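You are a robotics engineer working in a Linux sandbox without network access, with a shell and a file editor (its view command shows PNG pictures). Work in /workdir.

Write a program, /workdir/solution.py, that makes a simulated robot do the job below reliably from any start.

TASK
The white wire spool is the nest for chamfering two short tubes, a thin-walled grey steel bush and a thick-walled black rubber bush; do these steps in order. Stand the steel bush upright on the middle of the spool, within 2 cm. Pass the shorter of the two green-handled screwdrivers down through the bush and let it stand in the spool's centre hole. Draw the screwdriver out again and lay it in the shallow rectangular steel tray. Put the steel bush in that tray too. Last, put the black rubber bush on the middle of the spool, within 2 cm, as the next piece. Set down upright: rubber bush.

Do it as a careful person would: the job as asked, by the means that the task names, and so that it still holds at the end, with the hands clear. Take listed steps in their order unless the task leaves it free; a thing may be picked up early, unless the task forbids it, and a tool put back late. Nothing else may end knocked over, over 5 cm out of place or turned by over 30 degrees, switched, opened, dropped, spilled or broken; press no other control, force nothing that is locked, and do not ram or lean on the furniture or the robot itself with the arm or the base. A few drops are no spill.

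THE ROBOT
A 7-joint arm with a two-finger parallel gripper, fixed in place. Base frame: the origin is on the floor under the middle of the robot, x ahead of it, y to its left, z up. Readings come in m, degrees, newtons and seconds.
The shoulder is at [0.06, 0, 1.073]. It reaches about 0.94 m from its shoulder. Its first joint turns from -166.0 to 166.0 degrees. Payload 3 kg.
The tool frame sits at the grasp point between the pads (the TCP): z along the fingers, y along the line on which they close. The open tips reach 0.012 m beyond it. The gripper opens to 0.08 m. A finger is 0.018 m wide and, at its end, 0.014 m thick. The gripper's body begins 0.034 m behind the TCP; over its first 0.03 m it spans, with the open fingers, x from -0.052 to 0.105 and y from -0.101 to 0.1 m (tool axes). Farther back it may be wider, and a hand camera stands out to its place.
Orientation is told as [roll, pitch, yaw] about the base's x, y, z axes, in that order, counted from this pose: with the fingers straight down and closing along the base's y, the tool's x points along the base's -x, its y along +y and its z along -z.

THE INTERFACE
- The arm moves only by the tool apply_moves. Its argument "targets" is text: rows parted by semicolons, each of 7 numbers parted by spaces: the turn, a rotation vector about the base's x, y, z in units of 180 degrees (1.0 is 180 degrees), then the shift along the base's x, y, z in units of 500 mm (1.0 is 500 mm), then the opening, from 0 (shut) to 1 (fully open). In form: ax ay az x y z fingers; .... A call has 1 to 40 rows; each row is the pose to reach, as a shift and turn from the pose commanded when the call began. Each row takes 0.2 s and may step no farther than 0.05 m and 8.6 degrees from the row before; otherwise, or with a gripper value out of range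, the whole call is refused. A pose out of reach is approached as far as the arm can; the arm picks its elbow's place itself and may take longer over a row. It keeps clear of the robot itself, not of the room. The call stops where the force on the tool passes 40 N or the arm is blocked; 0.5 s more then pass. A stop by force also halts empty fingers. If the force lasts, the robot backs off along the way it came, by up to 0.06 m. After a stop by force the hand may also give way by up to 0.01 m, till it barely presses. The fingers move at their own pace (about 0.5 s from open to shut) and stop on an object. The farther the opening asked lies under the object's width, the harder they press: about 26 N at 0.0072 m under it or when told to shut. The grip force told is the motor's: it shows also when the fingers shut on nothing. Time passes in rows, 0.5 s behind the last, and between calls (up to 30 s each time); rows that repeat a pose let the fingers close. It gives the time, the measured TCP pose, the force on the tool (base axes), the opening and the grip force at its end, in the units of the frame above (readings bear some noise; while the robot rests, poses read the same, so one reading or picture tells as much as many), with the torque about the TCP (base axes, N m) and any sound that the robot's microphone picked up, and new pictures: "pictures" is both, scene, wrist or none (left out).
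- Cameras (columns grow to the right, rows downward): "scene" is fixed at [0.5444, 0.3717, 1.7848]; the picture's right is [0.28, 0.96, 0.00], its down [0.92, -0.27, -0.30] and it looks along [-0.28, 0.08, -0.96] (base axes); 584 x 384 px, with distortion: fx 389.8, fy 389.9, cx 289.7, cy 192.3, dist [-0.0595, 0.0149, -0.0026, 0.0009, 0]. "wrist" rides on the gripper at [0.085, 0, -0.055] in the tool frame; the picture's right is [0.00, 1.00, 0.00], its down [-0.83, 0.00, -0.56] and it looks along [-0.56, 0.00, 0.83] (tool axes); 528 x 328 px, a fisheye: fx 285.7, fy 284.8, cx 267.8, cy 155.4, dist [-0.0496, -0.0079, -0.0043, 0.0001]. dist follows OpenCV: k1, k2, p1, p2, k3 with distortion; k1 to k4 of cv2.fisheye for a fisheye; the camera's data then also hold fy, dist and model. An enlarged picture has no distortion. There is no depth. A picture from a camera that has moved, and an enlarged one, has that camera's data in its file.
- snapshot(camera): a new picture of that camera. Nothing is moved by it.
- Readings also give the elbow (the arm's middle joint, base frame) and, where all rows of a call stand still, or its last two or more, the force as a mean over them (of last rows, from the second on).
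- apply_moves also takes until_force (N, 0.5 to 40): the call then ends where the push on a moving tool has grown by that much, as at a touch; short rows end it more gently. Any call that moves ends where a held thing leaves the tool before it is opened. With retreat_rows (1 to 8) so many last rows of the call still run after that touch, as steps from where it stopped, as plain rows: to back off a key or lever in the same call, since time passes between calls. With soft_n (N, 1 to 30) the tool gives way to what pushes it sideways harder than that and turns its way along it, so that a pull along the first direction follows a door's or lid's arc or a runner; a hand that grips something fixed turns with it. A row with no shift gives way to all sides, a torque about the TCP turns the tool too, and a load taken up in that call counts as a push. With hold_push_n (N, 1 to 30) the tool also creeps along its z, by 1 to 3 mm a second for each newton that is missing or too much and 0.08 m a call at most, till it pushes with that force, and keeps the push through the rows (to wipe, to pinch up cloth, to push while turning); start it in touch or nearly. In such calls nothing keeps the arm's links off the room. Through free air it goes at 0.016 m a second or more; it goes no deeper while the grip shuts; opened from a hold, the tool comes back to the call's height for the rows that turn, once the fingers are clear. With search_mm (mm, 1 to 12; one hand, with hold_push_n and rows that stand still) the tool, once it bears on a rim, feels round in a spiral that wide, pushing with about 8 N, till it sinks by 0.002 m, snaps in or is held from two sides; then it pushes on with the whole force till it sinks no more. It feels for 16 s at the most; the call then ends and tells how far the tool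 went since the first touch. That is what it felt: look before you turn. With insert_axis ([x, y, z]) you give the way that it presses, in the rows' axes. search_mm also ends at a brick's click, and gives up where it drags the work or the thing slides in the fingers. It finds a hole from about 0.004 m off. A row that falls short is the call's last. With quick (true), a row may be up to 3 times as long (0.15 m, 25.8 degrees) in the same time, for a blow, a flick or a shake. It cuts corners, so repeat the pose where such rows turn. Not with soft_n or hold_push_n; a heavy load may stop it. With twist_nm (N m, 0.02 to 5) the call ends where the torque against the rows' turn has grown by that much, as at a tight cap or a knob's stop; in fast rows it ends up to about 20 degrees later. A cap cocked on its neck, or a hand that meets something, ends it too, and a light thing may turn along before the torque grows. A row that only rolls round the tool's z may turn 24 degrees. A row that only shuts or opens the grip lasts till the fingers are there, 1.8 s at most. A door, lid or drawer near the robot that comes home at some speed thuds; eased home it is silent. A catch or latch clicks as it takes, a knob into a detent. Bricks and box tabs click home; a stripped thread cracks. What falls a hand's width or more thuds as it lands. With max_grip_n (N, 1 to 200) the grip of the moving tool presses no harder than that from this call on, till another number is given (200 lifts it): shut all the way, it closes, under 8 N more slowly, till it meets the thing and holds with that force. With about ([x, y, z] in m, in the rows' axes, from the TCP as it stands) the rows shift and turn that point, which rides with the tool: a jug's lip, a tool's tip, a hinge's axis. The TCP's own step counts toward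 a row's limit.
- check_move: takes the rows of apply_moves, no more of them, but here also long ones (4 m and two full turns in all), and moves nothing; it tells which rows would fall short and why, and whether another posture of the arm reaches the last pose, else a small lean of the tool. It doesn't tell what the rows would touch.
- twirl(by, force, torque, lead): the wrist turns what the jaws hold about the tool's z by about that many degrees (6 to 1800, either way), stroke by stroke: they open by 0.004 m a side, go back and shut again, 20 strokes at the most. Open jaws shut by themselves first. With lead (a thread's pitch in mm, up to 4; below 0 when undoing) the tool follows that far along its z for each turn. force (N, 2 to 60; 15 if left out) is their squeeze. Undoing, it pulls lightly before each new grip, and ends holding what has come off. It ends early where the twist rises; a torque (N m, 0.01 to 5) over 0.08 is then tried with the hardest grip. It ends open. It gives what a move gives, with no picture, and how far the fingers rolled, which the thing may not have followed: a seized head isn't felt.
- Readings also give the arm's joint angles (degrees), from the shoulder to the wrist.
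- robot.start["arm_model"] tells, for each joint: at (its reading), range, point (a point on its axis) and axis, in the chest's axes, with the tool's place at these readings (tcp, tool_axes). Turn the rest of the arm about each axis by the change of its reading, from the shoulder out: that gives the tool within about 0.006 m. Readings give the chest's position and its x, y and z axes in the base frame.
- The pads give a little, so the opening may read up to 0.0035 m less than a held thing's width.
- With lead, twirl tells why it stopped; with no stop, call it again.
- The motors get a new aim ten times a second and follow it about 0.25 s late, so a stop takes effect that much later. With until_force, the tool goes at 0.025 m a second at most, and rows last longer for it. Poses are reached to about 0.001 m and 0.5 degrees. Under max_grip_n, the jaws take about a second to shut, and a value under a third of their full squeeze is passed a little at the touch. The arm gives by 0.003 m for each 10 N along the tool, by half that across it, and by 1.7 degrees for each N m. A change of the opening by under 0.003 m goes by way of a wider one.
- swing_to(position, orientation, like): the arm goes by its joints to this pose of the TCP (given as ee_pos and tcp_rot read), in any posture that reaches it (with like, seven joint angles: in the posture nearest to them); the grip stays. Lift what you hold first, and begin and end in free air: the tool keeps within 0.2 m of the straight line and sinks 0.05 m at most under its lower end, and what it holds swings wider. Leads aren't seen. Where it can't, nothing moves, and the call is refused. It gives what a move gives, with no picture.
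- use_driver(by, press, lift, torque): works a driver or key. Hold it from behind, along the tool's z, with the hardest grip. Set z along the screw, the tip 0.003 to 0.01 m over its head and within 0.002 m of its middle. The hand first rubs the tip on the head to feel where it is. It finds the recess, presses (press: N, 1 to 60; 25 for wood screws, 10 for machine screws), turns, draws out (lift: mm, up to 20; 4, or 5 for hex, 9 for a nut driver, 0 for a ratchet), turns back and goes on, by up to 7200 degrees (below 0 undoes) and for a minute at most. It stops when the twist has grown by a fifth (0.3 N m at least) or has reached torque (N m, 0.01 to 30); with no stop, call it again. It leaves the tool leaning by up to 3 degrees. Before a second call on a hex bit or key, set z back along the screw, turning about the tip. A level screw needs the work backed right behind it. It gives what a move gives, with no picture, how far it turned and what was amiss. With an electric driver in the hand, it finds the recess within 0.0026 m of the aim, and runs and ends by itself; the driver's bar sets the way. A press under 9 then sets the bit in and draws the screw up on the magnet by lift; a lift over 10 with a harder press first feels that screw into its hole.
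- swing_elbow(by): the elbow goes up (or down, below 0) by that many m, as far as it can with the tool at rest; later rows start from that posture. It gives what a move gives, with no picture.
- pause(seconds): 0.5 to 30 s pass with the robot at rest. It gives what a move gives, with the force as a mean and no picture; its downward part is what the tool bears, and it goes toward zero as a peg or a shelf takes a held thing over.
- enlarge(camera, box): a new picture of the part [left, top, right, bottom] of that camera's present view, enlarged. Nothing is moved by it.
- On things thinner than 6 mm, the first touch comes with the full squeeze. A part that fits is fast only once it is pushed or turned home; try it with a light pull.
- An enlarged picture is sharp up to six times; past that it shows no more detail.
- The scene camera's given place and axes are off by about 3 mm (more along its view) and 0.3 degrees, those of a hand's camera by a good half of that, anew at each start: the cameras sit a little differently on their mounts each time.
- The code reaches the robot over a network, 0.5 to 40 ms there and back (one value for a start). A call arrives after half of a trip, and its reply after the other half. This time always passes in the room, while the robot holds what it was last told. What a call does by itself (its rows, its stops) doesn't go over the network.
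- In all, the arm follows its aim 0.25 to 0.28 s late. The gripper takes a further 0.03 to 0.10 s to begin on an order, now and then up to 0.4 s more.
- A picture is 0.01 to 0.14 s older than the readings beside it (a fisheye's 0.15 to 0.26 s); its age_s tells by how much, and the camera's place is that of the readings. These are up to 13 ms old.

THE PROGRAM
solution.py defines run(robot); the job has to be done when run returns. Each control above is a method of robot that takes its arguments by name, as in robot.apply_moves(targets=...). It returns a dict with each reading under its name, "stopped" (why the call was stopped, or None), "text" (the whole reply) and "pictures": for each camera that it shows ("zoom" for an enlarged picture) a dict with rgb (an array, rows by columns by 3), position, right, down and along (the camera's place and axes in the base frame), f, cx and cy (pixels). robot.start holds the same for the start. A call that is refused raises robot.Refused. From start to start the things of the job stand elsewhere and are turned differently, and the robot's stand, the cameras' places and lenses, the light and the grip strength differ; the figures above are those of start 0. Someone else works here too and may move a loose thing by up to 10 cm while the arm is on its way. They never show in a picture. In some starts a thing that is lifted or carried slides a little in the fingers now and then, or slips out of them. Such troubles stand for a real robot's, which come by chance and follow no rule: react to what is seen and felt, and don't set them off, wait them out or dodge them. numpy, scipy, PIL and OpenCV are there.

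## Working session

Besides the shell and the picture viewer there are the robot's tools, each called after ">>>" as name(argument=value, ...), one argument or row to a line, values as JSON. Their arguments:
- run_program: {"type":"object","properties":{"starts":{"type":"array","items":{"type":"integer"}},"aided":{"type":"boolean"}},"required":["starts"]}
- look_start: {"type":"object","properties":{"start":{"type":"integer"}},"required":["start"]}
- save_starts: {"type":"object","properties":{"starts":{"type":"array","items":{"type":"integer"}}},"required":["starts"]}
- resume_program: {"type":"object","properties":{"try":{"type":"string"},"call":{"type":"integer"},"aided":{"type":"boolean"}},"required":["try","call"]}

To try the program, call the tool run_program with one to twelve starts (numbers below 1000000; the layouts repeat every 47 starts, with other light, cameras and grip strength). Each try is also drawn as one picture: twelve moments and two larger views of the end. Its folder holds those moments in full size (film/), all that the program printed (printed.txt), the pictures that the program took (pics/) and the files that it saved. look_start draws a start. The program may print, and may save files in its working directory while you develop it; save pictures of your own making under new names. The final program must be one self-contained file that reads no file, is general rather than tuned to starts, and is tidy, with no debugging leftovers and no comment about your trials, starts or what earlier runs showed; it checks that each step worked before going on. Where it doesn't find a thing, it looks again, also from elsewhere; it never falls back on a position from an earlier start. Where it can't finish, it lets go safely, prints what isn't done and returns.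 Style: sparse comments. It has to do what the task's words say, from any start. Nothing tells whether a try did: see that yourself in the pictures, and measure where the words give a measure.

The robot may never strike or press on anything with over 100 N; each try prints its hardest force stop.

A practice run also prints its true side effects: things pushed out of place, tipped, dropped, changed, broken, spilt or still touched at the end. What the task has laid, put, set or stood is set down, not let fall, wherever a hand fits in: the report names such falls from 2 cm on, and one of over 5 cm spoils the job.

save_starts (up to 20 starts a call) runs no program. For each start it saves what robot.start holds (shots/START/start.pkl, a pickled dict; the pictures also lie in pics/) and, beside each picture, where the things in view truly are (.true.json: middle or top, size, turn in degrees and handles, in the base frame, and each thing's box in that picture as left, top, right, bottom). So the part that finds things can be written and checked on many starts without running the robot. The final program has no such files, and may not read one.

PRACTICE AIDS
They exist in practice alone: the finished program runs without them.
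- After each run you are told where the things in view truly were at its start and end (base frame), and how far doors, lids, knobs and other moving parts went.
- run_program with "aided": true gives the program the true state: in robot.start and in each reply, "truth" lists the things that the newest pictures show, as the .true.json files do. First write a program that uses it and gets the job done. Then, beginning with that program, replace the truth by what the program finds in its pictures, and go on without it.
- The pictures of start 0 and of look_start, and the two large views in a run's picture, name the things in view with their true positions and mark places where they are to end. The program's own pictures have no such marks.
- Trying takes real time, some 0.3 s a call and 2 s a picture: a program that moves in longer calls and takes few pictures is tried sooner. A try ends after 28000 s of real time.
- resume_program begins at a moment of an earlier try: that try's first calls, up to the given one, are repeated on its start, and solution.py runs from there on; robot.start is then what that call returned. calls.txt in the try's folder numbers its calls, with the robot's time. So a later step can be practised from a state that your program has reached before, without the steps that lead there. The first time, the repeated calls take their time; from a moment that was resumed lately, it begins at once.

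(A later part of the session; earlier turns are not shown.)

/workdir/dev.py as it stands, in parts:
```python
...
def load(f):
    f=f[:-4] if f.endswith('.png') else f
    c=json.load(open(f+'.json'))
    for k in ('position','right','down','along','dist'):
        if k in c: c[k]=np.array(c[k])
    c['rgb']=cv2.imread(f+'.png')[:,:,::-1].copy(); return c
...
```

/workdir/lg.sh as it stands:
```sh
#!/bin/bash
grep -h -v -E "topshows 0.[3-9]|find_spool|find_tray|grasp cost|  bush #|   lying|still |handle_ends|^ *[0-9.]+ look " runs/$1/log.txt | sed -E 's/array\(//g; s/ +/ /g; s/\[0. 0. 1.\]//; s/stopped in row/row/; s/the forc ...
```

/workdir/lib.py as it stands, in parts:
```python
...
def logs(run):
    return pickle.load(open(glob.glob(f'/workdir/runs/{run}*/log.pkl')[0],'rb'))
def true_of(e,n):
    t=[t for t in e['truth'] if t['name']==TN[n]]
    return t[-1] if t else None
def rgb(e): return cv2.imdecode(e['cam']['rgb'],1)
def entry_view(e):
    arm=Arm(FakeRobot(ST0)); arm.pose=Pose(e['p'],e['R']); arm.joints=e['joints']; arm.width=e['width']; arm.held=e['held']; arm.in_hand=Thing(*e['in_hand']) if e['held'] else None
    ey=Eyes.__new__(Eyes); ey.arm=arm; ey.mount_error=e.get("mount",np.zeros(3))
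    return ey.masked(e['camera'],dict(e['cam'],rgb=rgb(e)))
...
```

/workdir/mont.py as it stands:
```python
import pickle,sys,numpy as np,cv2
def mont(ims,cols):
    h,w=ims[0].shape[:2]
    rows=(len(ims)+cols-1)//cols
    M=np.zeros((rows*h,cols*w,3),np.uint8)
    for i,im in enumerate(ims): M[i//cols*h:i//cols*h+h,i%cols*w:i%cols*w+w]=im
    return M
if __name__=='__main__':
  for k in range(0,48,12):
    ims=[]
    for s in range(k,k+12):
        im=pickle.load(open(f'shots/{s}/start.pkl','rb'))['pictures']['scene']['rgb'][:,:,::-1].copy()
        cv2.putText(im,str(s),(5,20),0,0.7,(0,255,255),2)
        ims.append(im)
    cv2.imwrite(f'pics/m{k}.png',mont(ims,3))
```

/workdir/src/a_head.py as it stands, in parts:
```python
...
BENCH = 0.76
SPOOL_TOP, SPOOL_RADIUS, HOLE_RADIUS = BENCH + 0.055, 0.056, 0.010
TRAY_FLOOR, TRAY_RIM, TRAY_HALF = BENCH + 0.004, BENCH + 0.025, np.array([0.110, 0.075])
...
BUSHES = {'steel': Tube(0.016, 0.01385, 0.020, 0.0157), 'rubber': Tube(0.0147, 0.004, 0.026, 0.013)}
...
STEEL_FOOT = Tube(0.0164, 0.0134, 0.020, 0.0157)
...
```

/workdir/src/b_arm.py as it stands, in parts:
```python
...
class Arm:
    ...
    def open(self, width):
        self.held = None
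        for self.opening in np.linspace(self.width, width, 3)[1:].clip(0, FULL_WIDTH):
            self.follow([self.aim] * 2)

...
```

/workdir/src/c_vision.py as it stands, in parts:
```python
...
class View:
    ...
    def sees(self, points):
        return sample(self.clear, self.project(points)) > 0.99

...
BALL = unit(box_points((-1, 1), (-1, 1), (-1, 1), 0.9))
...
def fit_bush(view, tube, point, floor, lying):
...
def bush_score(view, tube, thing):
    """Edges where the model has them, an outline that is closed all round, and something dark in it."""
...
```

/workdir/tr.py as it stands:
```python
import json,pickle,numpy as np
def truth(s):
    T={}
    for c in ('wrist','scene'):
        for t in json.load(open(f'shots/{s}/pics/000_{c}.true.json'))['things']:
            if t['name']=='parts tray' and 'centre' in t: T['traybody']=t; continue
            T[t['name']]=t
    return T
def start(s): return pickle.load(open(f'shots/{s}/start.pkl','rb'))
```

```bash
cd /workdir && ./lg.sh 016_start8 | head -150
```

```text
 0.0 find spool #-1 True [0.285 0.495 0.815] [3.3 2.3] tilt 0 [0.76, 0.815]
 0.0 find tray #-1 True [0.517 0.47 0.785] [0.77 0.64 0. ] [-4.7 13. ] tilt None None
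 0.0 find driver #-1 True [-0.021 0.595 0.77 ] [ 0.95 -0.31 0. ] [3.5 0.3 0. ] tilt 0 [0.76, 0.78]
 0.0 survey ['spool', 'tray', 'steel', 'rubber', 'driver'] missing ['rubber'] [('spool', [3.3, 2.3])), ('tray', [-4.7, 13. ])), ('steel', [ 333.2, -340.8, 0. ])), ('drive
 0.0 search ['rubber'] (35s)
 9.8 survey ['rubber'] missing ['rubber'] []
 21.7 survey ['rubber'] missing ['rubber'] []
 34.9 find rubber #45 False 
 41.1 find rubber #53 False 
 47.0 find rubber #55 True [0.575 0.324 0.773]  [-0. 2.4 0. ] tilt 0 [0.76, 0.786]
 51.1 find spool #56 True [0.28 0.494 0.815] [-2.2 1. ] tilt 0 [0.76, 0.815]
 58.1 find spool #57 True [0.283 0.491 0.815] [ 0.6 -1.9] tilt 0 [0.76, 0.815]
 65.4 find spool #58 True [0.285 0.494 0.815] [2.9 1.3] tilt 0 [0.76, 0.815]
 65.4 mount [0.282 0.494] [2.374 0.471 0.208] [[0.28 , 0.494]), [0.283, 0.491]), [0.285, 0.494])]
 65.4 pick steel on_spool (207s)
 70.2 find steel #65 False 
 78.0 find steel #72 False 
 83.9 topshows 0.08
 83.9 find steel #74 True [0.576 0.321 0.77 ]  [ 330. -345.2 0. ] tilt 0 [0.76, 0.78]
 88.3 find steel #75 False 
 91.7 find steel #82 False 
 98.8 find steel #89 False 
 106.2 find steel #98 False 
 106.2 search ['steel'] (335s)
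 114.6 survey ['steel'] missing [] [('steel', [ 333.2, -340.8, 0. ]))]
 120.9 topshows 0.00
 120.9 find steel #102 True [0.579 0.323 0.77 ]  [ 333. -343.2 0. ] tilt 0 [0.76, 0.78]
 124.6 find steel #103 False 
 127.2 topshows 0.04
 127.2 find steel #106 True [0.579 0.321 0.77 ]  [ 332.8 -345. 0. ] tilt 0 [0.76, 0.78]
 130.2 find steel #107 False 
 135.4 lower False -0.2 mm above end
 137.0 grip 0.0293 [-0.387 -0. 4.799] [ 0.002 0. -1. ]
 138.7 put on_spool spool (384s)
 143.2 inhand steel #108 w 0.0293 [-0.387 -0. 4.799] ang -89.9 toolerr ([ 55.976, -168.492, -105.211]), 'tilt', 0, [0.76, 0.78])
 143.2 find spool #108 True [0.282 0.494 0.815] [0.4 0.5] tilt 0 [0.76, 0.815]
 148.7 STOP row 10: force [0.2819, 0.4929, 0.8295] [-0.2, -0.4, 0.8] 0.0293
 148.7 lower True 11.7 mm above end
 148.7 let_go (403s)
 155.3 find spool #109 True [0.283 0.493 0.815] [0.7 0.4] tilt 0 [0.76, 0.815]
 155.3 find steel #112 True [0.247 0.668 0.77 ]  [1.3 2.1 0. ] tilt 0 [0.76, 0.78]
 159.4 find steel #114 True [0.247 0.667 0.77 ]  [0.9 1.5 0. ] tilt 0 [0.76, 0.78]
 159.4 pick steel on_spool (425s)
 161.6 find steel #116 True [0.247 0.667 0.77 ]  [0.7 1.3 0. ] tilt 0 [0.76, 0.78]
 164.2 find steel #117 True [0.247 0.666 0.77 ]  [ 0.5 -0.3 0. ] tilt 0 [0.76, 0.78]
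 171.6 lower False -0.5 mm above end
 173.4 grip 0.0323 [-1.754 -0. 4.499] [ 0. 0. -1.]
 175.1 put on_spool spool (454s)
 177.2 STOP row 7: the held thing left the tool; th [0.2698, 0.6072, 0.8523] [0.7, 0.3, 2.0] 0.0
 177.2 recover the steel bush slipped out of the fingers (457s)
 182.3 find steel #120 True [0.233 0.676 0.77 ]  [1.3 1.2 0. ] tilt 0 [0.76, 0.78]
 184.6 find steel #122 True [0.233 0.676 0.77 ]  [0.9 1.4 0. ] tilt 0 [0.76, 0.78]
 187.5 find spool #123 True [0.284 0.493 0.815] [1.7 0.1] tilt 0 [0.76, 0.815]
 187.5 pick steel on_spool (481s)
 190.8 find steel #125 True [0.233 0.676 0.77 ]  [0.9 0.8 0. ] tilt 0 [0.76, 0.78]
 193.0 find steel #126 True [0.233 0.675 0.77 ]  [ 0.9 -0.4 0. ] tilt 0 [0.76, 0.78]
 198.6 lower False 0.0 mm above end
 200.2 grip 0.0321 [ 1.08 -0. 4.899] [ 0.002 0. -1. ]
 201.9 put on_spool spool (504s)
 205.2 inhand steel #127 w 0.0321 [ 1.08 -0. 4.899] ang -89.9 toolerr ([ 0.356, -0.067, -0.599]), 'tilt', 0, [0.864, 0.884])
 205.2 find spool #127 True [0.283 0.494 0.815] [0.5 0.9] tilt 0 [0.76, 0.815]
 210.7 STOP row 5: force [0.2852, 0.496, 0.8557] [0.4, -0.7, 2.2] 0.0321
 210.7 lower True 37.8 mm above end
 210.7 recover the steel bush met something on its way down (529s)
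 213.8 find spool #128 True [0.283 0.493 0.815] [0.5 0.3] tilt 0 [0.76, 0.815]
 213.8 put on_spool spool (536s)
 215.4 inhand steel #129 w 0.0321 [ 1.08 -0. 4.899] ang -89.9 toolerr ([ 0.212, -0.636, -0.2 ]), 'tilt', 0, [0.865, 0.885])
 215.4 find spool #129 True [0.282 0.493 0.815] [0.3 0.4] tilt 0 [0.76, 0.815]
 219.1 STOP row 5: force [0.2833, 0.4935, 0.856] [0.3, -0.4, 1.4] 0.0321
 219.1 lower True 38.1 mm above end
 219.1 recover the steel bush met something on its way down (546s)
 222.1 find spool #130 True [0.283 0.494 0.815] [0.5 0.6] tilt 0 [0.76, 0.815]
 222.1 put on_spool spool (552s)
 223.8 inhand steel #131 w 0.0320 [ 1.08 -0. 4.899] ang -89.9 toolerr ([ 0.282, -0.567, -0.097]), 'tilt', 1, [0.864, 0.885])
 223.8 find spool #131 True [0.282 0.493 0.815] [0.3 0.4] tilt 0 [0.76, 0.815]
 226.6 STOP row 5: force [0.2829, 0.4949, 0.856] [-1.0, 0.6, 1.4] 0.032
 226.6 lower True 38.1 mm above end
 226.6 recover the steel bush met something on its way down (560s)
 228.3 put on_bench None (563s)
 236.6 inhand steel #132 w 0.0320 [ 1.08 -0. 4.899] ang -89.9 toolerr ([-0.237, -0.209, -0.6 ]), 'tilt', 1, [0.809, 0.83])
 243.9 STOP row 9: force [0.4301, 0.3074, 0.7753] [0.9, 0.1, 0.8] 0.032
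 243.9 lower True 12.4 mm above end
 243.9 let_go (587s)
 250.4 find steel #134 True [0.431 0.308 0.77 ]  [-0.1 0.7 0. ] tilt 0 [0.76, 0.78]
 254.2 find spool #135 True [0.283 0.493 0.815] [0.7 0.4] tilt 0 [0.76, 0.815]
 254.2 pick steel on_spool (601s)
 258.2 find steel #137 True [0.431 0.308 0.77 ]  [-0.3 0.5 0. ] tilt 0 [0.76, 0.78]
 258.2 wire #137 40
 260.7 find steel #138 True [0.431 0.308 0.77 ]  [0.3 0.7 0. ] tilt 0 [0.76, 0.78]
 267.1 lower False -0.2 mm above end
 268.7 grip 0.0322 [0.073 0. 3.8 ] [-0.003 -0. -1. ]
 270.4 put on_spool spool (621s)
 274.1 inhand steel #139 w 0.0322 [0.073 0. 3.8 ] ang -90.2 toolerr ([-0.2 , -0.302, -0.198]), 'tilt', 0, [0.864, 0.884])
 274.1 find spool #139 True [0.283 0.493 0.815] [0.9 0.1] tilt 0 [0.76, 0.815]
 277.8 STOP row 5: force [0.2824, 0.493, 0.855] [-0.2, -0.4, 0.7] 0.0322
 277.8 lower True 38.2 mm above end
 277.8 recover the steel bush met something on its way down (633s)
 280.8 find spool #140 True [0.283 0.493 0.815] [0.5 0.1] tilt 0 [0.76, 0.815]
 280.8 put on_spool spool (644s)
 282.5 inhand steel #141 w 0.0322 [0.073 0. 3.8 ] ang -90.2 toolerr ([-0.699, 0.403, -0.599]), 'tilt', 0, [0.863, 0.884])
 282.5 find spool #141 True [0.283 0.493 0.815] [1. 0.3] tilt 0 [0.76, 0.815]
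 286.2 STOP row 5: force [0.2823, 0.4944, 0.8549] [-0.1, -0.7, 1.5] 0.0322
 286.2 lower True 38.1 mm above end
 286.2 recover the steel bush met something on its way down (652s)
 289.3 find spool #142 True [0.283 0.493 0.815] [0.7 0.4] tilt 0 [0.76, 0.815]
 289.3 put on_spool spool (658s)
 291.0 inhand steel #143 w 0.0322 [0.073 0. 3.8 ] ang -90.2 toolerr ([-0.505, -0.298, -0.596]), 'tilt', 0, [0.864, 0.884])
 291.0 find spool #143 True [0.283 0.493 0.815] [0.7 0.3] tilt 0 [0.76, 0.815]
 293.8 STOP row 5: force [0.2822, 0.493, 0.8549] [0.5, -0.7, 1.3] 0.0322
 293.8 lower True 38.1 mm above end
 293.8 recover the steel bush met something on its way down (666s)
 295.5 put on_bench None (668s)
 299.1 inhand steel #144 w 0.0322 [0.073 0. 3.8 ] ang -90.2 toolerr ([-0.294, -0.289, 0.001]), 'tilt', 0, [0.809, 0.829])
 305.7 STOP row 10: force [0.3934, 0.3046, 0.7741] [-1.1, 0.1, 0.6] 0.0322
 305.7 lower True 12.3 mm above end
 305.7 let_go (683s)
 312.0 find steel #146 True [0.394 0.305 0.77 ]  [-0.3 0.6 0. ] tilt 0 [0.76, 0.78]
 315.5 find spool #147 True [0.283 0.493 0.815] [0.7 0.3] tilt 0 [0.76, 0.815]
 315.5 pick steel on_spool (756s)
 319.1 find steel #149 True [0.394 0.305 0.77 ]  [-0.5 1. 0. ] tilt 0 [0.76, 0.78]
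 321.5 find steel #150 False 
 323.9 find steel #153 True [0.362 0.235 0.77 ]  [-0.1 1. 0. ] tilt 0 [0.76, 0.78]
 326.3 find steel #155 True [0.362 0.235 0.77 ]  [-0.3 0.6 0. ] tilt 0 [0.76, 0.78]
 332.1 find steel #157 True [0.363 0.235 0.77 ]  [0.7 1. 0. ] tilt 0 [0.76, 0.78]
 337.8 lower False 1.2 mm above end
 339.7 grip 0.0322 [-2.08 0. 7.428] [ 0.21 -0. -0.978]
 341.4 put on_spool spool (801s)
 345.7 inhand steel #158 w 0.0322 [-2.08 0. 7.428] ang -77.9 toolerr ([-1.616, 0.38 , -0.862]), 'tilt', 0, [0.865, 0.885])
 345.7 find spool #158 True [0.283 0.493 0.815] [ 0.5 -0.3] tilt 0 [0.76, 0.815]
 349.4 STOP row 5: force [0.2832, 0.4921, 0.8585] [0.1, -0.3, 1.2] 0.0322
 349.4 lower True 37.8 mm above end
 349.4 recover the steel bush met something on its way down (818s)
 352.5 find spool #159 True [0.283 0.494 0.815] [0.7 0.9] tilt 0 [0.76, 0.815]
 352.5 put on_spool spool (825s)
 354.2 inhand steel #160 w 0.0322 [-2.08 0. 7.428] ang -77.9 toolerr ([-1.854, -0.429, -0.298]), 'tilt', 0, [0.866, 0.886])
 354.2 find spool #160 True [0.283 0.494 0.815] [0.7 0.9] tilt 0 [0.76, 0.815]
 357.9 STOP row 5: force [0.2833, 0.4932, 0.8586] [0.2, -0.3, 2.1] 0.0322
 357.9 lower True 37.9 mm above end
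 357.9 recover the steel bush met something on its way down (835s)
 360.9 find spool #161 True [0.283 0.494 0.815] [0.7 0.7] tilt 0 [0.76, 0.815]
 360.9 put on_spool spool (841s)
 362.6 inhand steel #162 w 0.0322 [-2.08 0. 7.428] ang -77.9 toolerr ([-1.385, 0.362, 0.007]), 'tilt', 0, [0.865, 0.885])
 362.6 find spool #162 True [0.283 0.494 0.815] [0.7 0.7] tilt 0 [0.76, 0.815]
 368.2 STOP row 5: force [0.2839, 0.4921, 0.8586] [-0.6, -0.4, 1.0] 0.0322
 368.2 lower True 37.9 mm above end
 368.2 recover the steel bush met something on its way down (853s)
 369.9 put on_bench None (856s)
 374.9 inhand steel #163 w 0.0320 [-2.08 0. 7.428] ang -77.9 toolerr ([-1.056, -0.062, -0.226]), 'tilt', 0, [0.81, 0.83])
 381.4 STOP row 10: force [0.4322, 0.3062, 0.7776] [0.2, -0.7, 0.7] 0.0319
 381.4 lower True 11.9 mm above end
```

View /workdir/runs/016_start8/film.png

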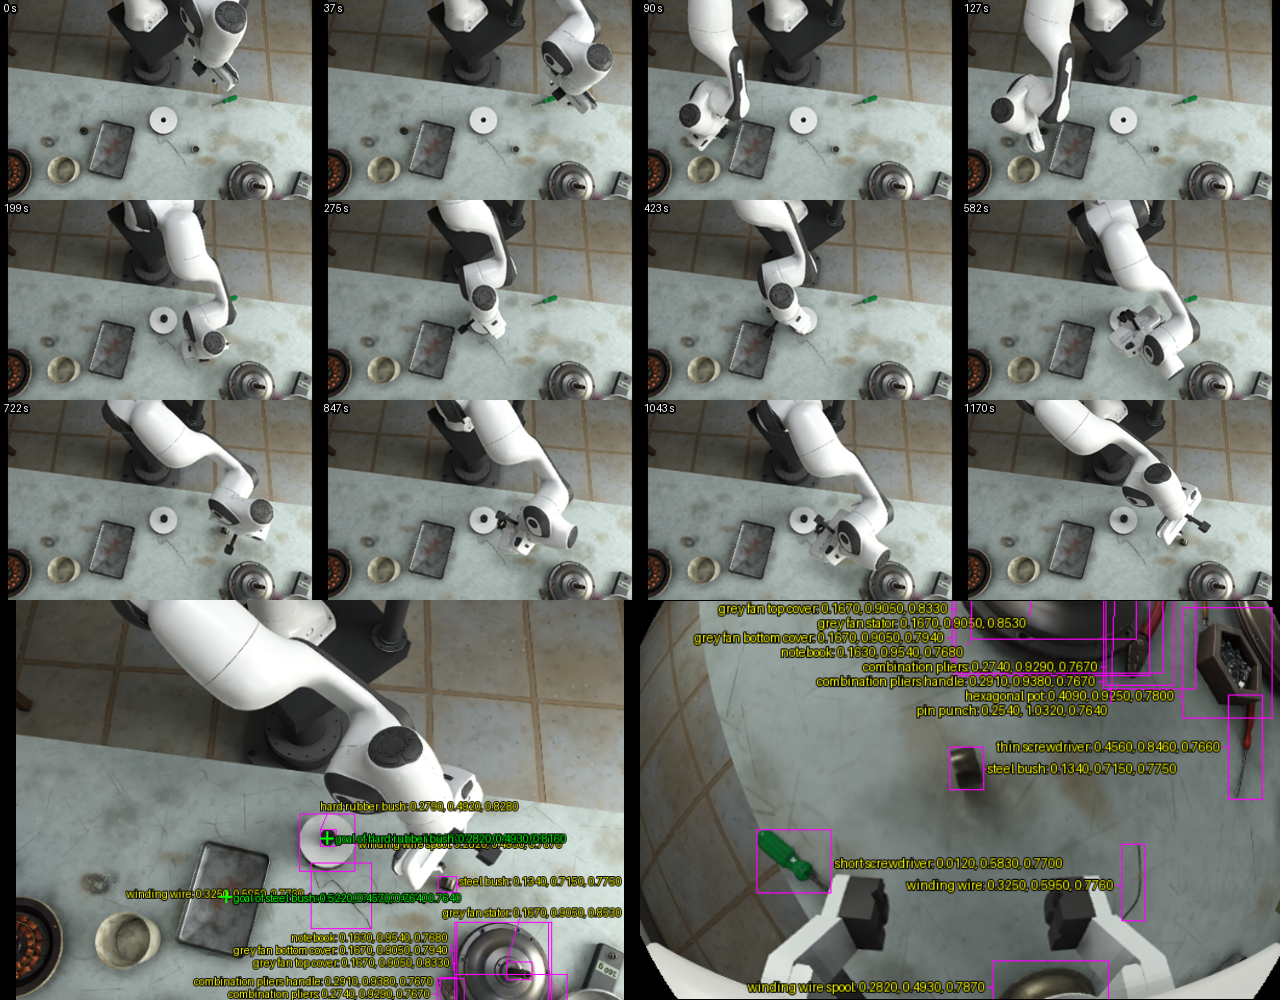

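```bash
cd /workdir && cat lib.py && cat t26.py sh.py && grep -E "bush #" runs/016_start8/log.txt | head -90
```

```text
import glob,pickle,json,time,sys
from tr import *
from mont import mont
exec(''.join(open(f'/workdir/src/{f}.py').read() for f in ('a_head','b_arm','c_vision','c2_driver','c3_map','d_job')))
np.set_printoptions(precision=3,suppress=True,linewidth=200)
TN={'spool':'winding wire spool','tray':'parts tray','steel':'steel bush','rubber':'hard rubber bush','driver':'short screwdriver'}
def tc(T,n):
    t=T[TN[n]]
    return np.array(t.get('centre',t.get('top')))
class FakeRobot:
    def __init__(s,st): s.start=st
ST0=start(0)
def scene_view(st):
    arm=Arm(FakeRobot(st)); e=Eyes.__new__(Eyes); e.arm=arm
    return e.masked('scene',st['pictures']['scene']),arm
def logs(run):
    return pickle.load(open(glob.glob(f'/workdir/runs/{run}*/log.pkl')[0],'rb'))
def true_of(e,n):
    t=[t for t in e['truth'] if t['name']==TN[n]]
    return t[-1] if t else None
def rgb(e): return cv2.imdecode(e['cam']['rgb'],1)
def entry_view(e):
    arm=Arm(FakeRobot(ST0)); arm.pose=Pose(e['p'],e['R']); arm.joints=e['joints']; arm.width=e['width']; arm.held=e['held']; arm.in_hand=Thing(*e['in_hand']) if e['held'] else None
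    ey=Eyes.__new__(Eyes); ey.arm=arm; ey.mount_error=e.get("mount",np.zeros(3))
    return ey.masked(e['camera'],dict(e['cam'],rgb=rgb(e)))
def tile(e,label,size=(396,300)):
    im=rgb(e)[:,:,::-1]; k=min(size[0]/im.shape[1],size[1]/im.shape[0]); im=cv2.resize(im,None,fx=k,fy=k,interpolation=cv2.INTER_AREA)
    o=np.zeros((size[1],size[0],3),np.uint8); o[:im.shape[0],:im.shape[1]]=im[:size[1],:size[0]]
    cv2.putText(o,label,(5,16),0,.5,(0,255,255),1); return o
from lib import *
def crop(e,n,label,size=400,half=.025):
    v=entry_view(e); c0=np.array(true_of(e,n)['centre']); c=v.project(c0); h=half/v.pixel_size(c0); k=size/(2*h)
    M=np.array([[k,0,size/2-k*c[0]],[0,k,size/2-k*c[1]]])
    im=cv2.warpAffine(rgb(e)[:,:,::-1].copy(),M,(size,size),flags=cv2.INTER_CUBIC)
    im=np.clip(255*(im/255)**0.6,0,255).astype(np.uint8)
    cv2.putText(im,label+' t%s'%true_of(e,n)['tilt'],(5,16),0,.5,(0,255,255),1); return im
if __name__=='__main__':
    ims=[]
    for a in sys.argv[2:]:
        if '_' in a: run=a; L=logs(a); continue
        ims.append(crop(L[int(a)],sys.argv[1],f'{run}#{a}'))
    cv2.imwrite('pics/a.png',mont(ims,4))
from lib import *
ims=[]
for a in sys.argv[1:]:
    if '_' in a or len(a)==3 and a[0]=='0' or a[0]=='r': run=a.lstrip('r'); L=logs(run); continue
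    ims.append(tile(L[int(a)],f'{run}#{a}'))
cv2.imwrite('pics/a.png',mont(ims,4))
   0.0     bush #0 0.41 steel up [0.579 0.325 0.77 ]
   0.0     bush #1 0.56 steel up [0.249 0.669 0.77 ]
   0.0     bush #2 0.18 steel lying [-0.022  0.599  0.776]
   0.0     bush #3 0.21 steel lying [0.725 0.285 0.776]
   0.0     bush #4 0.08 steel up [0.425 0.447 0.774]
   0.0     bush #5 0.11 steel up [0.738 0.258 0.77 ]
   0.0     bush #6 0.06 steel lying [0.008 0.585 0.776]
   0.0     bush #7 0.04 steel up [0.557 0.56  0.774]
   0.0     bush #8 0.06 steel up [0.286 0.49  0.825]
   0.0     bush #9 0.21 steel up [0.144 0.926 0.77 ]
   0.0     bush #10 0.13 steel lying [0.7   0.403 0.776]
   0.0     bush #11 0.07 steel up [0.332 0.493 0.77 ]
   9.8     bush #13 0.41 steel up [0.579 0.325 0.77 ]
   9.8     bush #14 0.56 steel up [0.249 0.669 0.77 ]
   9.8     bush #15 0.19 steel lying [-0.022  0.599  0.776]
   9.8     bush #16 0.21 steel lying [0.725 0.285 0.776]
   9.8     bush #17 0.13 steel up [0.424 0.443 0.774]
   9.8     bush #18 0.11 steel up [0.738 0.258 0.77 ]
   9.8     bush #19 0.05 steel lying [0.008 0.583 0.776]
   9.8     bush #20 0.05 steel up [0.557 0.56  0.774]
   9.8     bush #21 0.06 steel up [0.286 0.49  0.825]
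   9.8     bush #22 0.07 steel up [0.332 0.493 0.77 ]
   9.8     bush #23 0.08 steel up [0.472 0.381 0.774]
   9.8     bush #24 0.12 steel lying [0.707 0.378 0.776]
  21.7     bush #26 0.41 steel up [0.579 0.325 0.77 ]
  21.7     bush #27 0.56 steel up [0.249 0.669 0.77 ]
  21.7     bush #28 0.20 steel lying [-0.022  0.599  0.776]
  21.7     bush #29 0.21 steel lying [0.725 0.285 0.776]
  21.7     bush #30 0.14 steel up [0.424 0.443 0.774]
  21.7     bush #31 0.12 steel up [0.738 0.258 0.77 ]
  21.7     bush #32 0.05 steel lying [0.008 0.583 0.776]
  21.7     bush #33 0.05 steel up [0.557 0.56  0.774]
  21.7     bush #34 0.06 steel up [0.286 0.49  0.825]
  21.7     bush #35 0.07 steel up [0.332 0.493 0.77 ]
  21.7     bush #36 0.09 steel up [0.473 0.38  0.774]
  21.7     bush #37 0.04 steel up [0.442 0.413 0.774]
  34.9     bush #39 0.72 steel up [0.245 0.667 0.77 ]
  34.9     bush #40 0.72 steel up [0.245 0.667 0.77 ]
  34.9     bush #41 0.22 steel lying [-0.014  0.592  0.776]
  34.9     bush #42 0.07 steel up [0.242 0.481 0.77 ]
  34.9     bush #43 0.09 steel up [0.27  0.535 0.774]
  34.9     bush #44 0.09 steel up [0.243 0.51  0.825]
  34.9     bush #45 0.18 steel lying [-0.014  0.593  0.776]
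  41.1     bush #47 0.06 steel up [0.292 0.426 0.77 ]
  41.1     bush #48 0.13 steel lying [0.407 0.442 0.776]
  41.1     bush #49 0.05 steel lying [0.244 0.485 0.78 ]
  41.1     bush #50 0.08 steel lying [0.282 0.489 0.831]
  41.1     bush #51 -0.00 steel up [0.442 0.381 0.77 ]
  41.1     bush #52 0.01 steel up [0.441 0.382 0.77 ]
  41.1     bush #53 0.01 steel up [0.49  0.351 0.77 ]
  47.0     bush #55 0.46 rubber up [0.575 0.324 0.773]
  70.2     bush #60 0.38 rubber up [0.574 0.322 0.773]
  70.2     bush #61 0.40 rubber up [0.575 0.322 0.773]
  70.2     bush #62 0.08 steel lying [0.511 0.351 0.776]
  70.2     bush #63 0.16 steel lying [0.628 0.458 0.776]
  70.2     bush #64 0.09 steel lying [0.474 0.378 0.78 ]
  70.2     bush #65 0.10 steel lying [0.604 0.438 0.776]
  78.0     bush #67 0.42 rubber up [0.575 0.323 0.773]
  78.0     bush #68 0.39 rubber up [0.575 0.323 0.773]
  78.0     bush #69 0.07 steel up [0.707 0.371 0.77 ]
  78.0     bush #70 0.12 steel lying [0.494 0.35  0.776]
  78.0     bush #71 0.17 steel lying [0.716 0.258 0.776]
  78.0     bush #72 0.09 steel lying [0.57  0.412 0.776]
  83.9     bush #74 0.36 steel up [0.576 0.321 0.77 ]
  88.3     bush #75 0.62 rubber up [0.575 0.322 0.773]
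  88.3     bush #75 0.62 rubber up [0.575 0.322 0.773]
  88.3     bush #75 0.62 rubber up [0.575 0.322 0.773]
  91.7     bush #77 0.46 rubber up [0.575 0.323 0.773]
  91.7     bush #78 0.41 rubber up [0.575 0.323 0.773]
  91.7     bush #79 0.07 steel up [0.707 0.37  0.77 ]
  91.7     bush #80 0.12 steel lying [0.494 0.349 0.776]
  91.7     bush #81 0.17 steel lying [0.715 0.257 0.776]
  91.7     bush #82 0.06 steel lying [0.537 0.386 0.776]
  98.8     bush #84 0.34 rubber up [0.576 0.323 0.773]
  98.8     bush #85 0.32 steel up [0.579 0.323 0.77 ]
  98.8     bush #86 0.08 steel up [0.701 0.392 0.77 ]
  98.8     bush #87 0.04 steel up [0.577 0.417 0.77 ]
  98.8     bush #88 0.06 steel up [0.715 0.353 0.77 ]
  98.8     bush #89 0.06 steel lying [0.524 0.374 0.776]
 106.2     bush #91 0.43 rubber up [0.576 0.322 0.773]
 106.2     bush #92 0.42 rubber up [0.576 0.322 0.773]
 106.2     bush #93 0.12 steel up [0.753 0.564 0.77 ]
 106.2     bush #94 0.11 steel up [0.276 0.27  0.77 ]
 106.2     bush #95 0.13 steel up [0.717 0.277 0.77 ]
 106.2     bush #96 0.18 steel lying [0.308 0.235 0.776]
 106.2     bush #97 0.03 steel up [0.489 0.352 0.774]
 106.2     bush #98 0.08 steel up [0.445 0.403 0.774]
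 114.6     bush #100 0.41 steel up [0.579 0.325 0.77 ]
 120.9     bush #102 0.34 steel up [0.579 0.323 0.77 ]
 124.6     bush #103 0.48 rubber up [0.575 0.322 0.773]
```

```bash
cd /workdir && python t26.py rubber 016_start8 0 55 60 67 74 75 102 106
```

```text
(no output)
```

View /workdir/pics/a.png

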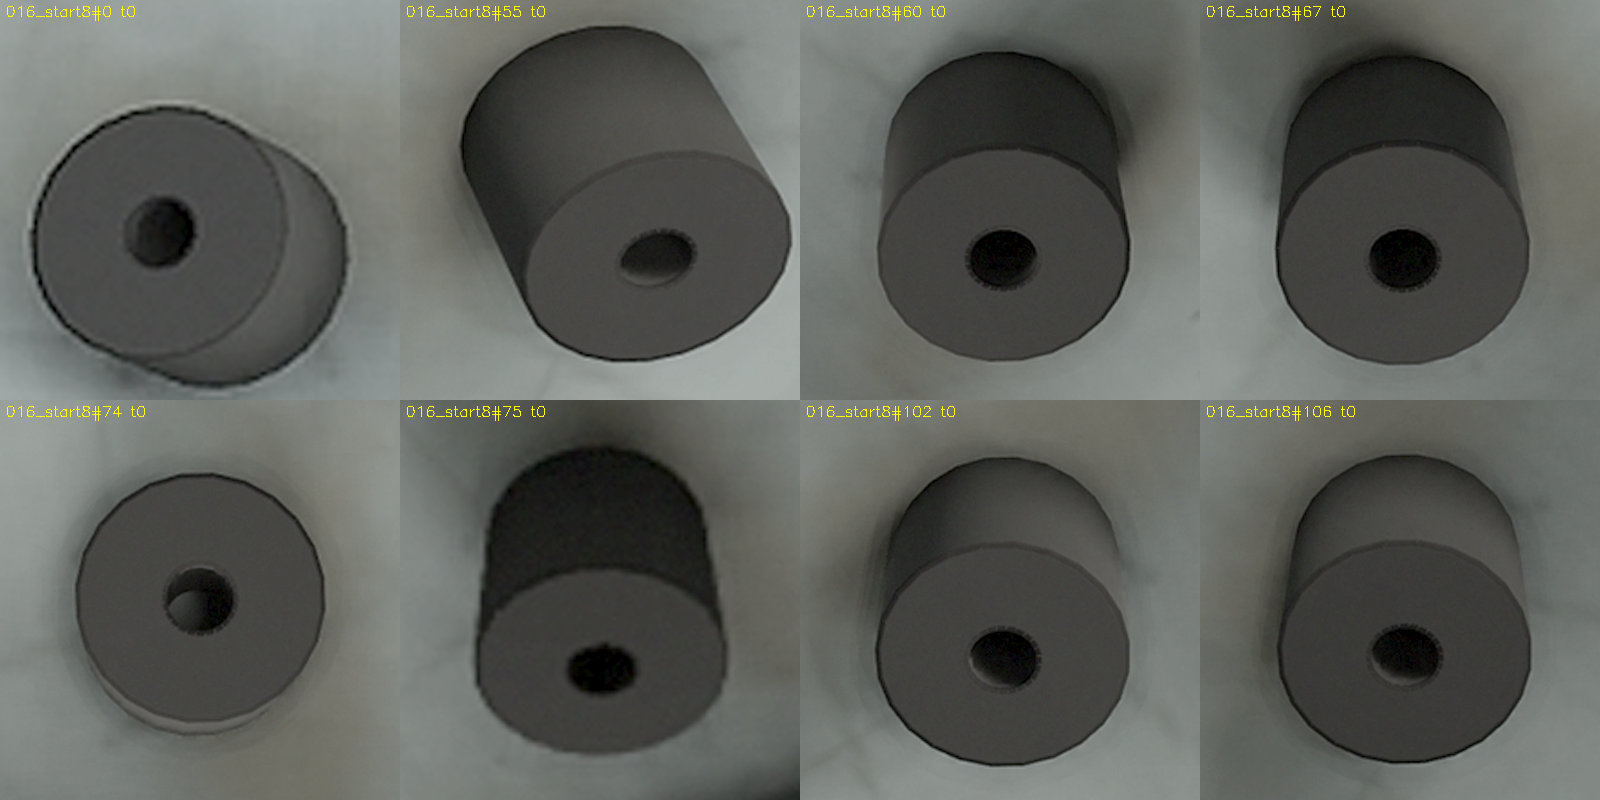

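```bash
cd /workdir && ./lg.sh 016_start8 | grep -v -E "find spool|inhand|STOP|put on_spool" | sed -n 95,260p
```

```text
 405.7 grip 0.0311 [-0.127 -0. 4.299] [-0.005 0. -1. ]
 410.6 recover the steel bush slipped out of the fingers (915s)
 416.1 find steel #177 False 
 423.2 topshows -0.50
 423.2 find steel #180 True [0.363 0.362 0.776] [-0.36 -0.93 -0. ] [-0.7 -0.7 0.7] tilt 90 [0.753, 0.798]
 426.4 topshows -0.28
 426.4 find steel #182 True [0.364 0.362 0.776] [-0.36 -0.93 -0. ] [-0.3 -0.7 0.7] tilt 90 [0.753, 0.798]
 430.2 pick steel on_spool (948s)
 436.9 find steel #185 True [0.364 0.364 0.776] [-0.37 -0.93 -0. ] [0.1 1.3 0.7] tilt 90 [0.753, 0.798]
 439.2 find steel #186 True [0.364 0.364 0.776] [-0.37 -0.93 -0. ] [0.5 0.7 0.7] tilt 90 [0.753, 0.798]
 444.8 lower False 0.4 mm above end
 446.3 grip 0.0317 [1.534 0. 0.2 ] [ 1. -0. 0.]
 460.5 lower True 36.5 mm above end
 460.5 recover the steel bush met something on its way down (995s)
 473.6 lower True 37.7 mm above end
 473.6 recover the steel bush met something on its way down (1022s)
 486.7 lower True 40.5 mm above end
 486.7 recover the steel bush met something on its way down (1047s)
 488.4 put on_bench None (1049s)
 504.4 lower True 11.7 mm above end
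 504.4 let_go (1075s)
 511.6 find steel #200 True [0.43 0.272 0.776] [ 0.87 -0.5 -0. ] [-0.5 1.2 0.7] tilt 90 [0.753, 0.798]
 515.9 pick steel on_spool (1091s)
 520.0 find steel #203 True [0.429 0.272 0.776] [ 0.87 -0.5 -0. ] [-0.7 1. 0.7] tilt 90 [0.753, 0.798]
 522.9 find steel #204 True [0.43 0.272 0.776] [ 0.86 -0.52 -0. ] [-0.1 0.8 0.7] tilt 90 [0.753, 0.798]
 529.4 lower False -0.2 mm above end
 530.9 grip 0.0316 [ 0.032 -0. -0.299] [ 1. 0. -0.007]
 547.4 lower True 37.7 mm above end
 547.4 recover the steel bush met something on its way down (1153s)
 563.9 lower True 37.8 mm above end
 563.9 recover the steel bush met something on its way down (1194s)
 579.8 lower True 37.5 mm above end
 579.8 recover the steel bush met something on its way down (1227s)
 581.5 put on_bench None (1229s)
 594.4 lower True 11.6 mm above end
 594.4 let_go (1253s)
 604.7 topshows 0.25
 604.7 find steel #219 True [0.135 0.683 0.776] [0.87 0.48 0. ] [0.8 0.6 0.7] tilt 90 [0.753, 0.798]
 609.4 pick steel on_spool (1275s)
 616.5 find steel #222 True [0.134 0.682 0.776] [0.87 0.5 0. ] [0. 0. 0.7] tilt 90 [0.753, 0.798]
 620.2 find steel #223 True [0.134 0.682 0.776] [0.87 0.48 0. ] [0. 0.2 0.7] tilt 90 [0.753, 0.798]
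 625.7 lower False 0.9 mm above end
 627.2 grip 0.0315 [ 0.024 -0. 0.802] [ 1. 0. -0.]
 643.1 lower True 37.6 mm above end
 643.1 recover the steel bush met something on its way down (1329s)
 657.8 lower True 37.8 mm above end
 657.8 recover the steel bush met something on its way down (1360s)
 672.5 lower True 37.8 mm above end
 672.5 recover the steel bush met something on its way down (1390s)
 674.2 put on_bench None (1393s)
 687.8 lower True 12.0 mm above end
 687.8 let_go (1415s)
 698.3 find steel #242 False 
 703.6 find steel #249 False 
 709.6 topshows -0.20
 709.6 find steel #251 True [0.1 0.682 0.776] [0.86 0.52 0. ] [1.7 1.1 0.7] tilt 90 [0.753, 0.798]
 714.6 pick steel on_spool (1470s)
 721.7 find steel #254 True [0.099 0.68 0.776] [0.87 0.5 0. ] [ 0.5 -0.7 0.7] tilt 90 [0.753, 0.798]
 725.4 find steel #255 True [0.099 0.681 0.776] [0.87 0.5 0. ] [0.5 0.1 0.7] tilt 90 [0.753, 0.798]
 730.0 lower False -0.5 mm above end
 731.5 grip 0.0320 [ 0.191 0. -0.702] [ 1. -0. 0.]
 745.6 lower True 38.0 mm above end
 745.6 recover the steel bush met something on its way down (1519s)
 760.4 lower True 38.0 mm above end
 760.4 recover the steel bush met something on its way down (1549s)
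 777.2 lower True 37.7 mm above end
 777.2 recover the steel bush met something on its way down (1581s)
 779.0 put on_bench None (1583s)
 792.9 lower True 11.1 mm above end
 792.9 let_go (1603s)
 804.1 find steel #274 False 
 809.4 find steel #281 False 
 815.8 topshows -0.23
 815.8 find steel #283 True [0.098 0.646 0.776] [0.87 0.5 0. ] [1.6 0.7 0.7] tilt 90 [0.753, 0.798]
 820.0 pick steel on_spool (1657s)
 827.0 find steel #286 True [0.096 0.645 0.776] [0.87 0.5 0. ] [0.4 0.1 0.7] tilt 90 [0.753, 0.798]
 830.8 find steel #287 True [0.096 0.645 0.776] [0.87 0.48 0. ] [0.4 0.1 0.7] tilt 90 [0.753, 0.798]
 836.3 lower False -0.7 mm above end
 837.9 grip 0.0316 [ 1.158 0. -0.598] [1. 0. 0.]
 853.6 lower True 38.0 mm above end
 853.6 recover the steel bush met something on its way down (1709s)
 869.2 lower True 37.7 mm above end
 869.2 recover the steel bush met something on its way down (1739s)
 882.5 lower True 37.4 mm above end
 882.5 recover the steel bush met something on its way down (1765s)
 884.3 put on_bench None (1767s)
 897.9 lower True 11.0 mm above end
 897.9 let_go (1787s)
 908.1 topshows 0.16
 908.1 find steel #302 True [0.133 0.718 0.776] [0.86 0.52 0. ] [ 1.1 -0.7 0.7] tilt 90 [0.753, 0.798]
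 912.6 pick steel on_spool (1807s)
 919.8 find steel #305 True [0.132 0.718 0.776] [0.86 0.52 0. ] [-0.5 -1.1 0.7] tilt 90 [0.753, 0.798]
 924.2 find steel #306 True [0.132 0.718 0.776] [0.87 0.5 0. ] [ 0.1 -0.5 0.7] tilt 90 [0.753, 0.798]
 930.5 lower False -1.2 mm above end
 932.1 grip 0.0319 [ 0.313 0. -0.101] [ 1. 0. -0.002]
 948.4 lower True 40.4 mm above end
 948.4 recover the steel bush met something on its way down (1862s)
 964.4 lower True 44.2 mm above end
 964.4 recover the steel bush met something on its way down (1892s)
 977.4 lower True 46.4 mm above end
 977.4 recover the steel bush met something on its way down (1918s)
 979.1 put on_bench None (1921s)
 992.9 lower True 11.6 mm above end
 992.9 let_go (1943s)
1003.1 topshows 0.29
1003.1 find steel #320 True [0.125 0.643 0.776] [0.87 0.5 0. ] [0.6 0.2 0.7] tilt 90 [0.753, 0.798]
1007.2 pick steel on_spool (1960s)
1014.2 find steel #323 True [0.124 0.643 0.776] [0.87 0.5 0. ] [-0.2 -0. 0.7] tilt 90 [0.753, 0.798]
1018.0 find steel #324 True [0.124 0.643 0.776] [0.87 0.5 0. ] [-0.4 0.2 0.7] tilt 90 [0.753, 0.798]
1023.5 lower False 0.2 mm above end
1025.0 grip 0.0315 [-0.73 0. 0.102] [ 1. 0. -0.003]
1039.1 lower True 37.5 mm above end
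1039.1 recover the steel bush met something on its way down (2006s)
1054.8 lower True 45.8 mm above end
1054.8 recover the steel bush met something on its way down (2035s)
1068.8 lower True 45.9 mm above end
1068.8 recover the steel bush met something on its way down (2062s)
1070.6 put on_bench None (2064s)
1087.8 lower True 11.5 mm above end
1087.8 let_go (2089s)
1097.8 topshows 0.27
1097.8 find steel #339 True [0.131 0.634 0.776] [0.87 0.5 0. ] [ 0.6 -0.1 0.7] tilt 90 [0.753, 0.798]
1102.4 pick steel on_spool (2109s)
1109.2 find steel #342 True [0.13 0.633 0.776] [0.87 0.5 0. ] [-0.2 -0.7 0.7] tilt 90 [0.753, 0.798]
1112.9 find steel #343 True [0.13 0.634 0.776] [0.87 0.5 0. ] [ 0.2 -0.1 0.7] tilt 90 [0.753, 0.798]
1117.5 lower False -0.2 mm above end
1119.0 grip 0.0316 [-0.175 0. -0.3 ] [1. 0. 0.005]
1133.2 lower True 37.8 mm above end
1133.2 leave (2153s)
1133.2 put on_bench None (2153s)
1148.7 lower True 10.6 mm above end
1148.7 let_go (2175s)
1160.1 find steel #354 False 
1166.3 topshows -0.03
1166.3 find steel #356 True [0.135 0.714 0.776] [0.87 0.5 0. ] [ 1.1 -1.1 0.7] tilt 90 [0.753, 0.798]
1170.2 end (2208s)
```

```bash
cd /workdir && for f in runs/01[0-6]*/log.txt; do awk '/ pick /{n=$3} /  grip /{print n, $3, FILENAME}' $f; done | sort -k1,1 -k2,2n | awk '{print $1,$2}' | uniq -c | awk '{printf "%s:%s x%s  ", $2,$3,$1} END{print ""}'; ls runs | tr '\n' ' '; du -sh runs
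```

```text
driver:0.0186 x1  driver:0.0187 x3  driver:0.0188 x3  driver:0.0189 x11  driver:0.0190 x17  driver:0.0191 x9  driver:0.0192 x11  driver:0.0193 x6  driver:0.0194 x6  driver:0.0195 x3  driver:0.0196 x1  driver:0.0197 x2  driver:0.0198 x4  driver:0.0199 x4  driver:0.0200 x1  driver:0.0201 x3  driver:0.0202 x1  driver:0.0203 x2  rubber:0.0256 x1  rubber:0.0257 x1  rubber:0.0258 x1  rubber:0.0265 x2  rubber:0.0270 x1  rubber:0.0273 x1  rubber:0.0278 x1  rubber:0.0279 x2  rubber:0.0281 x2  rubber:0.0283 x1  rubber:0.0284 x1  rubber:0.0285 x1  rubber:0.0287 x1  rubber:0.0288 x1  rubber:0.0289 x5  rubber:0.0291 x3  rubber:0.0294 x3  rubber:0.0295 x1  rubber:0.0296 x1  steel:0.0293 x1  steel:0.0306 x1  steel:0.0308 x3  steel:0.0309 x2  steel:0.0310 x3  steel:0.0311 x6  steel:0.0312 x1  steel:0.0313 x3  steel:0.0314 x1  steel:0.0315 x8  steel:0.0316 x3  steel:0.0317 x4  steel:0.0318 x3  steel:0.0319 x9  steel:0.0320 x8  steel:0.0321 x5  steel:0.0322 x10  steel:0.0323 x3  steel:0.0324 x10  steel:0.0325 x6  steel:0.0326 x2  steel:0.0327 x1  
004_start0 005_start0 006_start0 007_start0 008_start0 008_start1 009_start1 010_start17 010_start2 010_start31 010_start6 011_start15 011_start17 011_start30 011_start31 011_start38 011_start6 012_start10 012_start11 012_start15 012_start17 012_start2 012_start24 012_start25 012_start33 012_start38 012_start45 012_start6 012_start9 013_start6 014_start24 015_start24 016_start18 016_start3 016_start36 016_start38 016_start39 016_start4 016_start41 016_start43 016_start5 016_start7 016_start8 016_start9 1.5G	runs
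```

```bash
cd /workdir && cat > t30.py <<'E'
# labelled set of bush views
from lib import *
import os,random
random.seed(0)
D=[]
for d in sorted(glob.glob('runs/01[0-6]*/log.pkl')):
    run=d.split('/')[1]; L=pickle.load(open(d,'rb')); got={}
    for i,e in enumerate(L):
        for n in('steel','rubber'):
            t=true_of(e,n)
            if t is None or e['held']==n or 'centre' not in t: continue
            c=np.array(t['centre']); cam=e['cam']
            if np.linalg.norm(c-cam['position'])/cam['f']>0.00052: continue
            v=entry_view(e)
            if not v.sees(c+0.012*BALL).mean()>.8: continue
            tilt=t.get('tilt') or 0
            if 8<tilt<82 or 98<tilt<172: continue
            dr=true_of(e,'driver')
            if dr and np.linalg.norm(np.array(dr['centre'])[:2]-c[:2])<.02: continue
            got.setdefault((n,tilt>45 and tilt<135,e['camera'],round(c[2],2)),[]).append((run,i,n,c,tilt,e))
    for k,l in got.items():
        random.shuffle(l); D+=l[:(30 if k[1] else 12 if run.endswith('start8') and k[0]=='rubber' else 3)]
    print(run,{k:len(l) for k,l in got.items()},flush=True)
pickle.dump(D,open('t30.pkl','wb')); print(len(D))
E
time python t30.py | tail -20
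```

```text
012_start33 {('steel', False, 'wrist', np.float64(0.77)): 4, ('steel', False, 'wrist', np.float64(0.82)): 3, ('rubber', False, 'wrist', np.float64(0.77)): 2, ('rubber', False, 'wrist', np.float64(0.83)): 1}
012_start38 {('steel', False, 'wrist', np.float64(0.77)): 4, ('steel', False, 'wrist', np.float64(0.83)): 3, ('rubber', False, 'wrist', np.float64(0.77)): 2, ('rubber', False, 'wrist', np.float64(0.83)): 1}
012_start45 {('steel', False, 'wrist', np.float64(0.77)): 4, ('steel', False, 'wrist', np.float64(0.82)): 8, ('rubber', False, 'wrist', np.float64(0.77)): 2, ('rubber', False, 'wrist', np.float64(0.83)): 1}
012_start6 {('steel', False, 'wrist', np.float64(0.77)): 6, ('steel', False, 'wrist', np.float64(0.82)): 3, ('rubber', False, 'wrist', np.float64(0.77)): 2, ('rubber', True, 'wrist', np.float64(0.77)): 8, ('rubber', False, 'wrist', np.float64(0.83)): 1}
012_start9 {('steel', False, 'wrist', np.float64(0.77)): 7, ('steel', False, 'wrist', np.float64(0.82)): 6, ('rubber', False, 'wrist', np.float64(0.77)): 3, ('rubber', False, 'wrist', np.float64(0.83)): 1}
014_start24 {}
015_start24 {('steel', False, 'wrist', np.float64(0.77)): 4, ('steel', True, 'wrist', np.float64(0.78)): 3, ('steel', False, 'wrist', np.float64(0.82)): 4, ('rubber', False, 'wrist', np.float64(0.77)): 2, ('rubber', False, 'wrist', np.float64(0.83)): 1}
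016_start18 {('steel', False, 'wrist', np.float64(0.77)): 4, ('steel', False, 'wrist', np.float64(0.82)): 3, ('rubber', False, 'wrist', np.float64(0.77)): 2, ('rubber', False, 'wrist', np.float64(0.83)): 1}
016_start3 {('steel', False, 'wrist', np.float64(0.77)): 4, ('steel', False, 'wrist', np.float64(0.83)): 3, ('rubber', False, 'wrist', np.float64(0.77)): 3, ('rubber', False, 'wrist', np.float64(0.83)): 1}
016_start36 {('steel', False, 'wrist', np.float64(0.77)): 4, ('steel', False, 'wrist', np.float64(0.83)): 3, ('rubber', False, 'wrist', np.float64(0.77)): 2, ('rubber', False, 'wrist', np.float64(0.83)): 1}
016_start38 {('steel', False, 'wrist', np.float64(0.77)): 4, ('steel', False, 'wrist', np.float64(0.82)): 3, ('rubber', False, 'wrist', np.float64(0.77)): 2, ('rubber', False, 'wrist', np.float64(0.83)): 1}
016_start39 {('steel', False, 'wrist', np.float64(0.77)): 5, ('steel', False, 'wrist', np.float64(0.82)): 4, ('rubber', False, 'wrist', np.float64(0.77)): 2, ('rubber', False, 'wrist', np.float64(0.83)): 1}
016_start4 {('steel', False, 'wrist', np.float64(0.77)): 4, ('steel', False, 'wrist', np.float64(0.82)): 3, ('rubber', False, 'wrist', np.float64(0.77)): 2, ('rubber', False, 'wrist', np.float64(0.83)): 1}
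016_start41 {('steel', False, 'wrist', np.float64(0.77)): 4, ('steel', True, 'wrist', np.float64(0.78)): 3, ('steel', False, 'wrist', np.float64(0.83)): 8, ('rubber', False, 'wrist', np.float64(0.77)): 2, ('rubber', False, 'wrist', np.float64(0.83)): 1}
016_start43 {('steel', False, 'wrist', np.float64(0.77)): 4, ('steel', False, 'wrist', np.float64(0.83)): 4, ('rubber', False, 'wrist', np.float64(0.77)): 2, ('rubber', False, 'wrist', np.float64(0.83)): 1}
016_start5 {('steel', False, 'wrist', np.float64(0.77)): 10, ('steel', False, 'wrist', np.float64(0.82)): 4, ('rubber', False, 'wrist', np.float64(0.77)): 2, ('rubber', False, 'wrist', np.float64(0.83)): 1}
016_start7 {('steel', False, 'wrist', np.float64(0.77)): 5, ('steel', False, 'wrist', np.float64(0.82)): 4, ('rubber', False, 'wrist', np.float64(0.77)): 2, ('rubber', False, 'wrist', np.float64(0.83)): 1}
016_start8 {('steel', False, 'wrist', np.float64(0.77)): 23, ('rubber', False, 'wrist', np.float64(0.77)): 20, ('rubber', False, 'wrist', np.float64(0.83)): 9, ('steel', True, 'wrist', np.float64(0.78)): 40}
016_start9 {('steel', False, 'wrist', np.float64(0.77)): 5, ('steel', False, 'wrist', np.float64(0.82)): 3, ('rubber', False, 'wrist', np.float64(0.77)): 3, ('steel', False, 'wrist', np.float64(0.78)): 2, ('rubber', False, 'wrist', np.float64(0.83)): 1}
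389
real	0m27.145s
user	0m25.681s
sys	0m1.309s
```

```bash
cd /workdir && python - <<'E'
from lib import *
L=logs('016_start8')
for i in (0,1,13,55):
    e=L[i]; c=np.array(true_of(e,'rubber')['centre']); cam=e['cam']; v=entry_view(e)
    print(e['camera'],rgb(e).shape,np.linalg.norm(c-cam['position'])/cam['f'],v.sees(c+0.012*BALL).mean())
E
sed -i 's/>0.00052: continue/>(0.0008 if e["zoom"] else 0.00052): continue/' t30.py && python t30.py | tail -3
```

```text
scene (385, 584, 3) 0.0005951866910174342 1.0
scene (385, 584, 3) 0.0005936485717851353 0.0
scene (385, 584, 3) 0.0005951866910174342 1.0
wrist (528, 528, 3) 0.00025650305225022183 1.0
016_start8 {('rubber', False, 'scene', np.float64(0.77)): 6, ('steel', False, 'scene', np.float64(0.77)): 3, ('steel', False, 'wrist', np.float64(0.77)): 23, ('rubber', False, 'wrist', np.float64(0.77)): 20, ('rubber', False, 'wrist', np.float64(0.83)): 9, ('steel', True, 'wrist', np.float64(0.78)): 40}
016_start9 {('rubber', False, 'scene', np.float64(0.77)): 1, ('steel', False, 'scene', np.float64(0.77)): 1, ('steel', False, 'wrist', np.float64(0.77)): 5, ('steel', False, 'wrist', np.float64(0.82)): 3, ('rubber', False, 'wrist', np.float64(0.77)): 3, ('steel', False, 'wrist', np.float64(0.78)): 2, ('rubber', False, 'wrist', np.float64(0.83)): 1}
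469
```

```bash
cd /workdir && cat > t31.py <<'E'
from lib import *
from multiprocessing import Pool
D=pickle.load(open('t30.pkl','rb'))
def work(k):
    run,i,n,c,tilt,e=D[k]; v=entry_view(e); rng=np.random.default_rng(k)
    floor=SPOOL_TOP if c[2]>SPOOL_TOP else TRAY_FLOOR if (true_of(e,n).get('foot_top_z') or [0])[0]>.7625 and tilt<45 else BENCH
    p=c+np.r_[rng.normal(0,.002,2),0]; out=[]
    for name,tube in (('steel',BUSHES['steel']),('steel',STEEL_FOOT),('rubber',BUSHES['rubber'])):
        for lying in (False,True):
            th=fit_bush(v,tube,p,floor,lying); out.append((name,lying,bush_score(v,tube,th),tuple(th)))
    return out
if __name__=='__main__':
    with Pool(2) as P: R=P.map(work,range(len(D)),8)
    pickle.dump(R,open('t31.pkl','wb'))
E
export OMP_NUM_THREADS=1 OPENBLAS_NUM_THREADS=1; time python t31.py
```

```text
real	1m8.200s
user	2m6.114s
sys	0m7.438s
```

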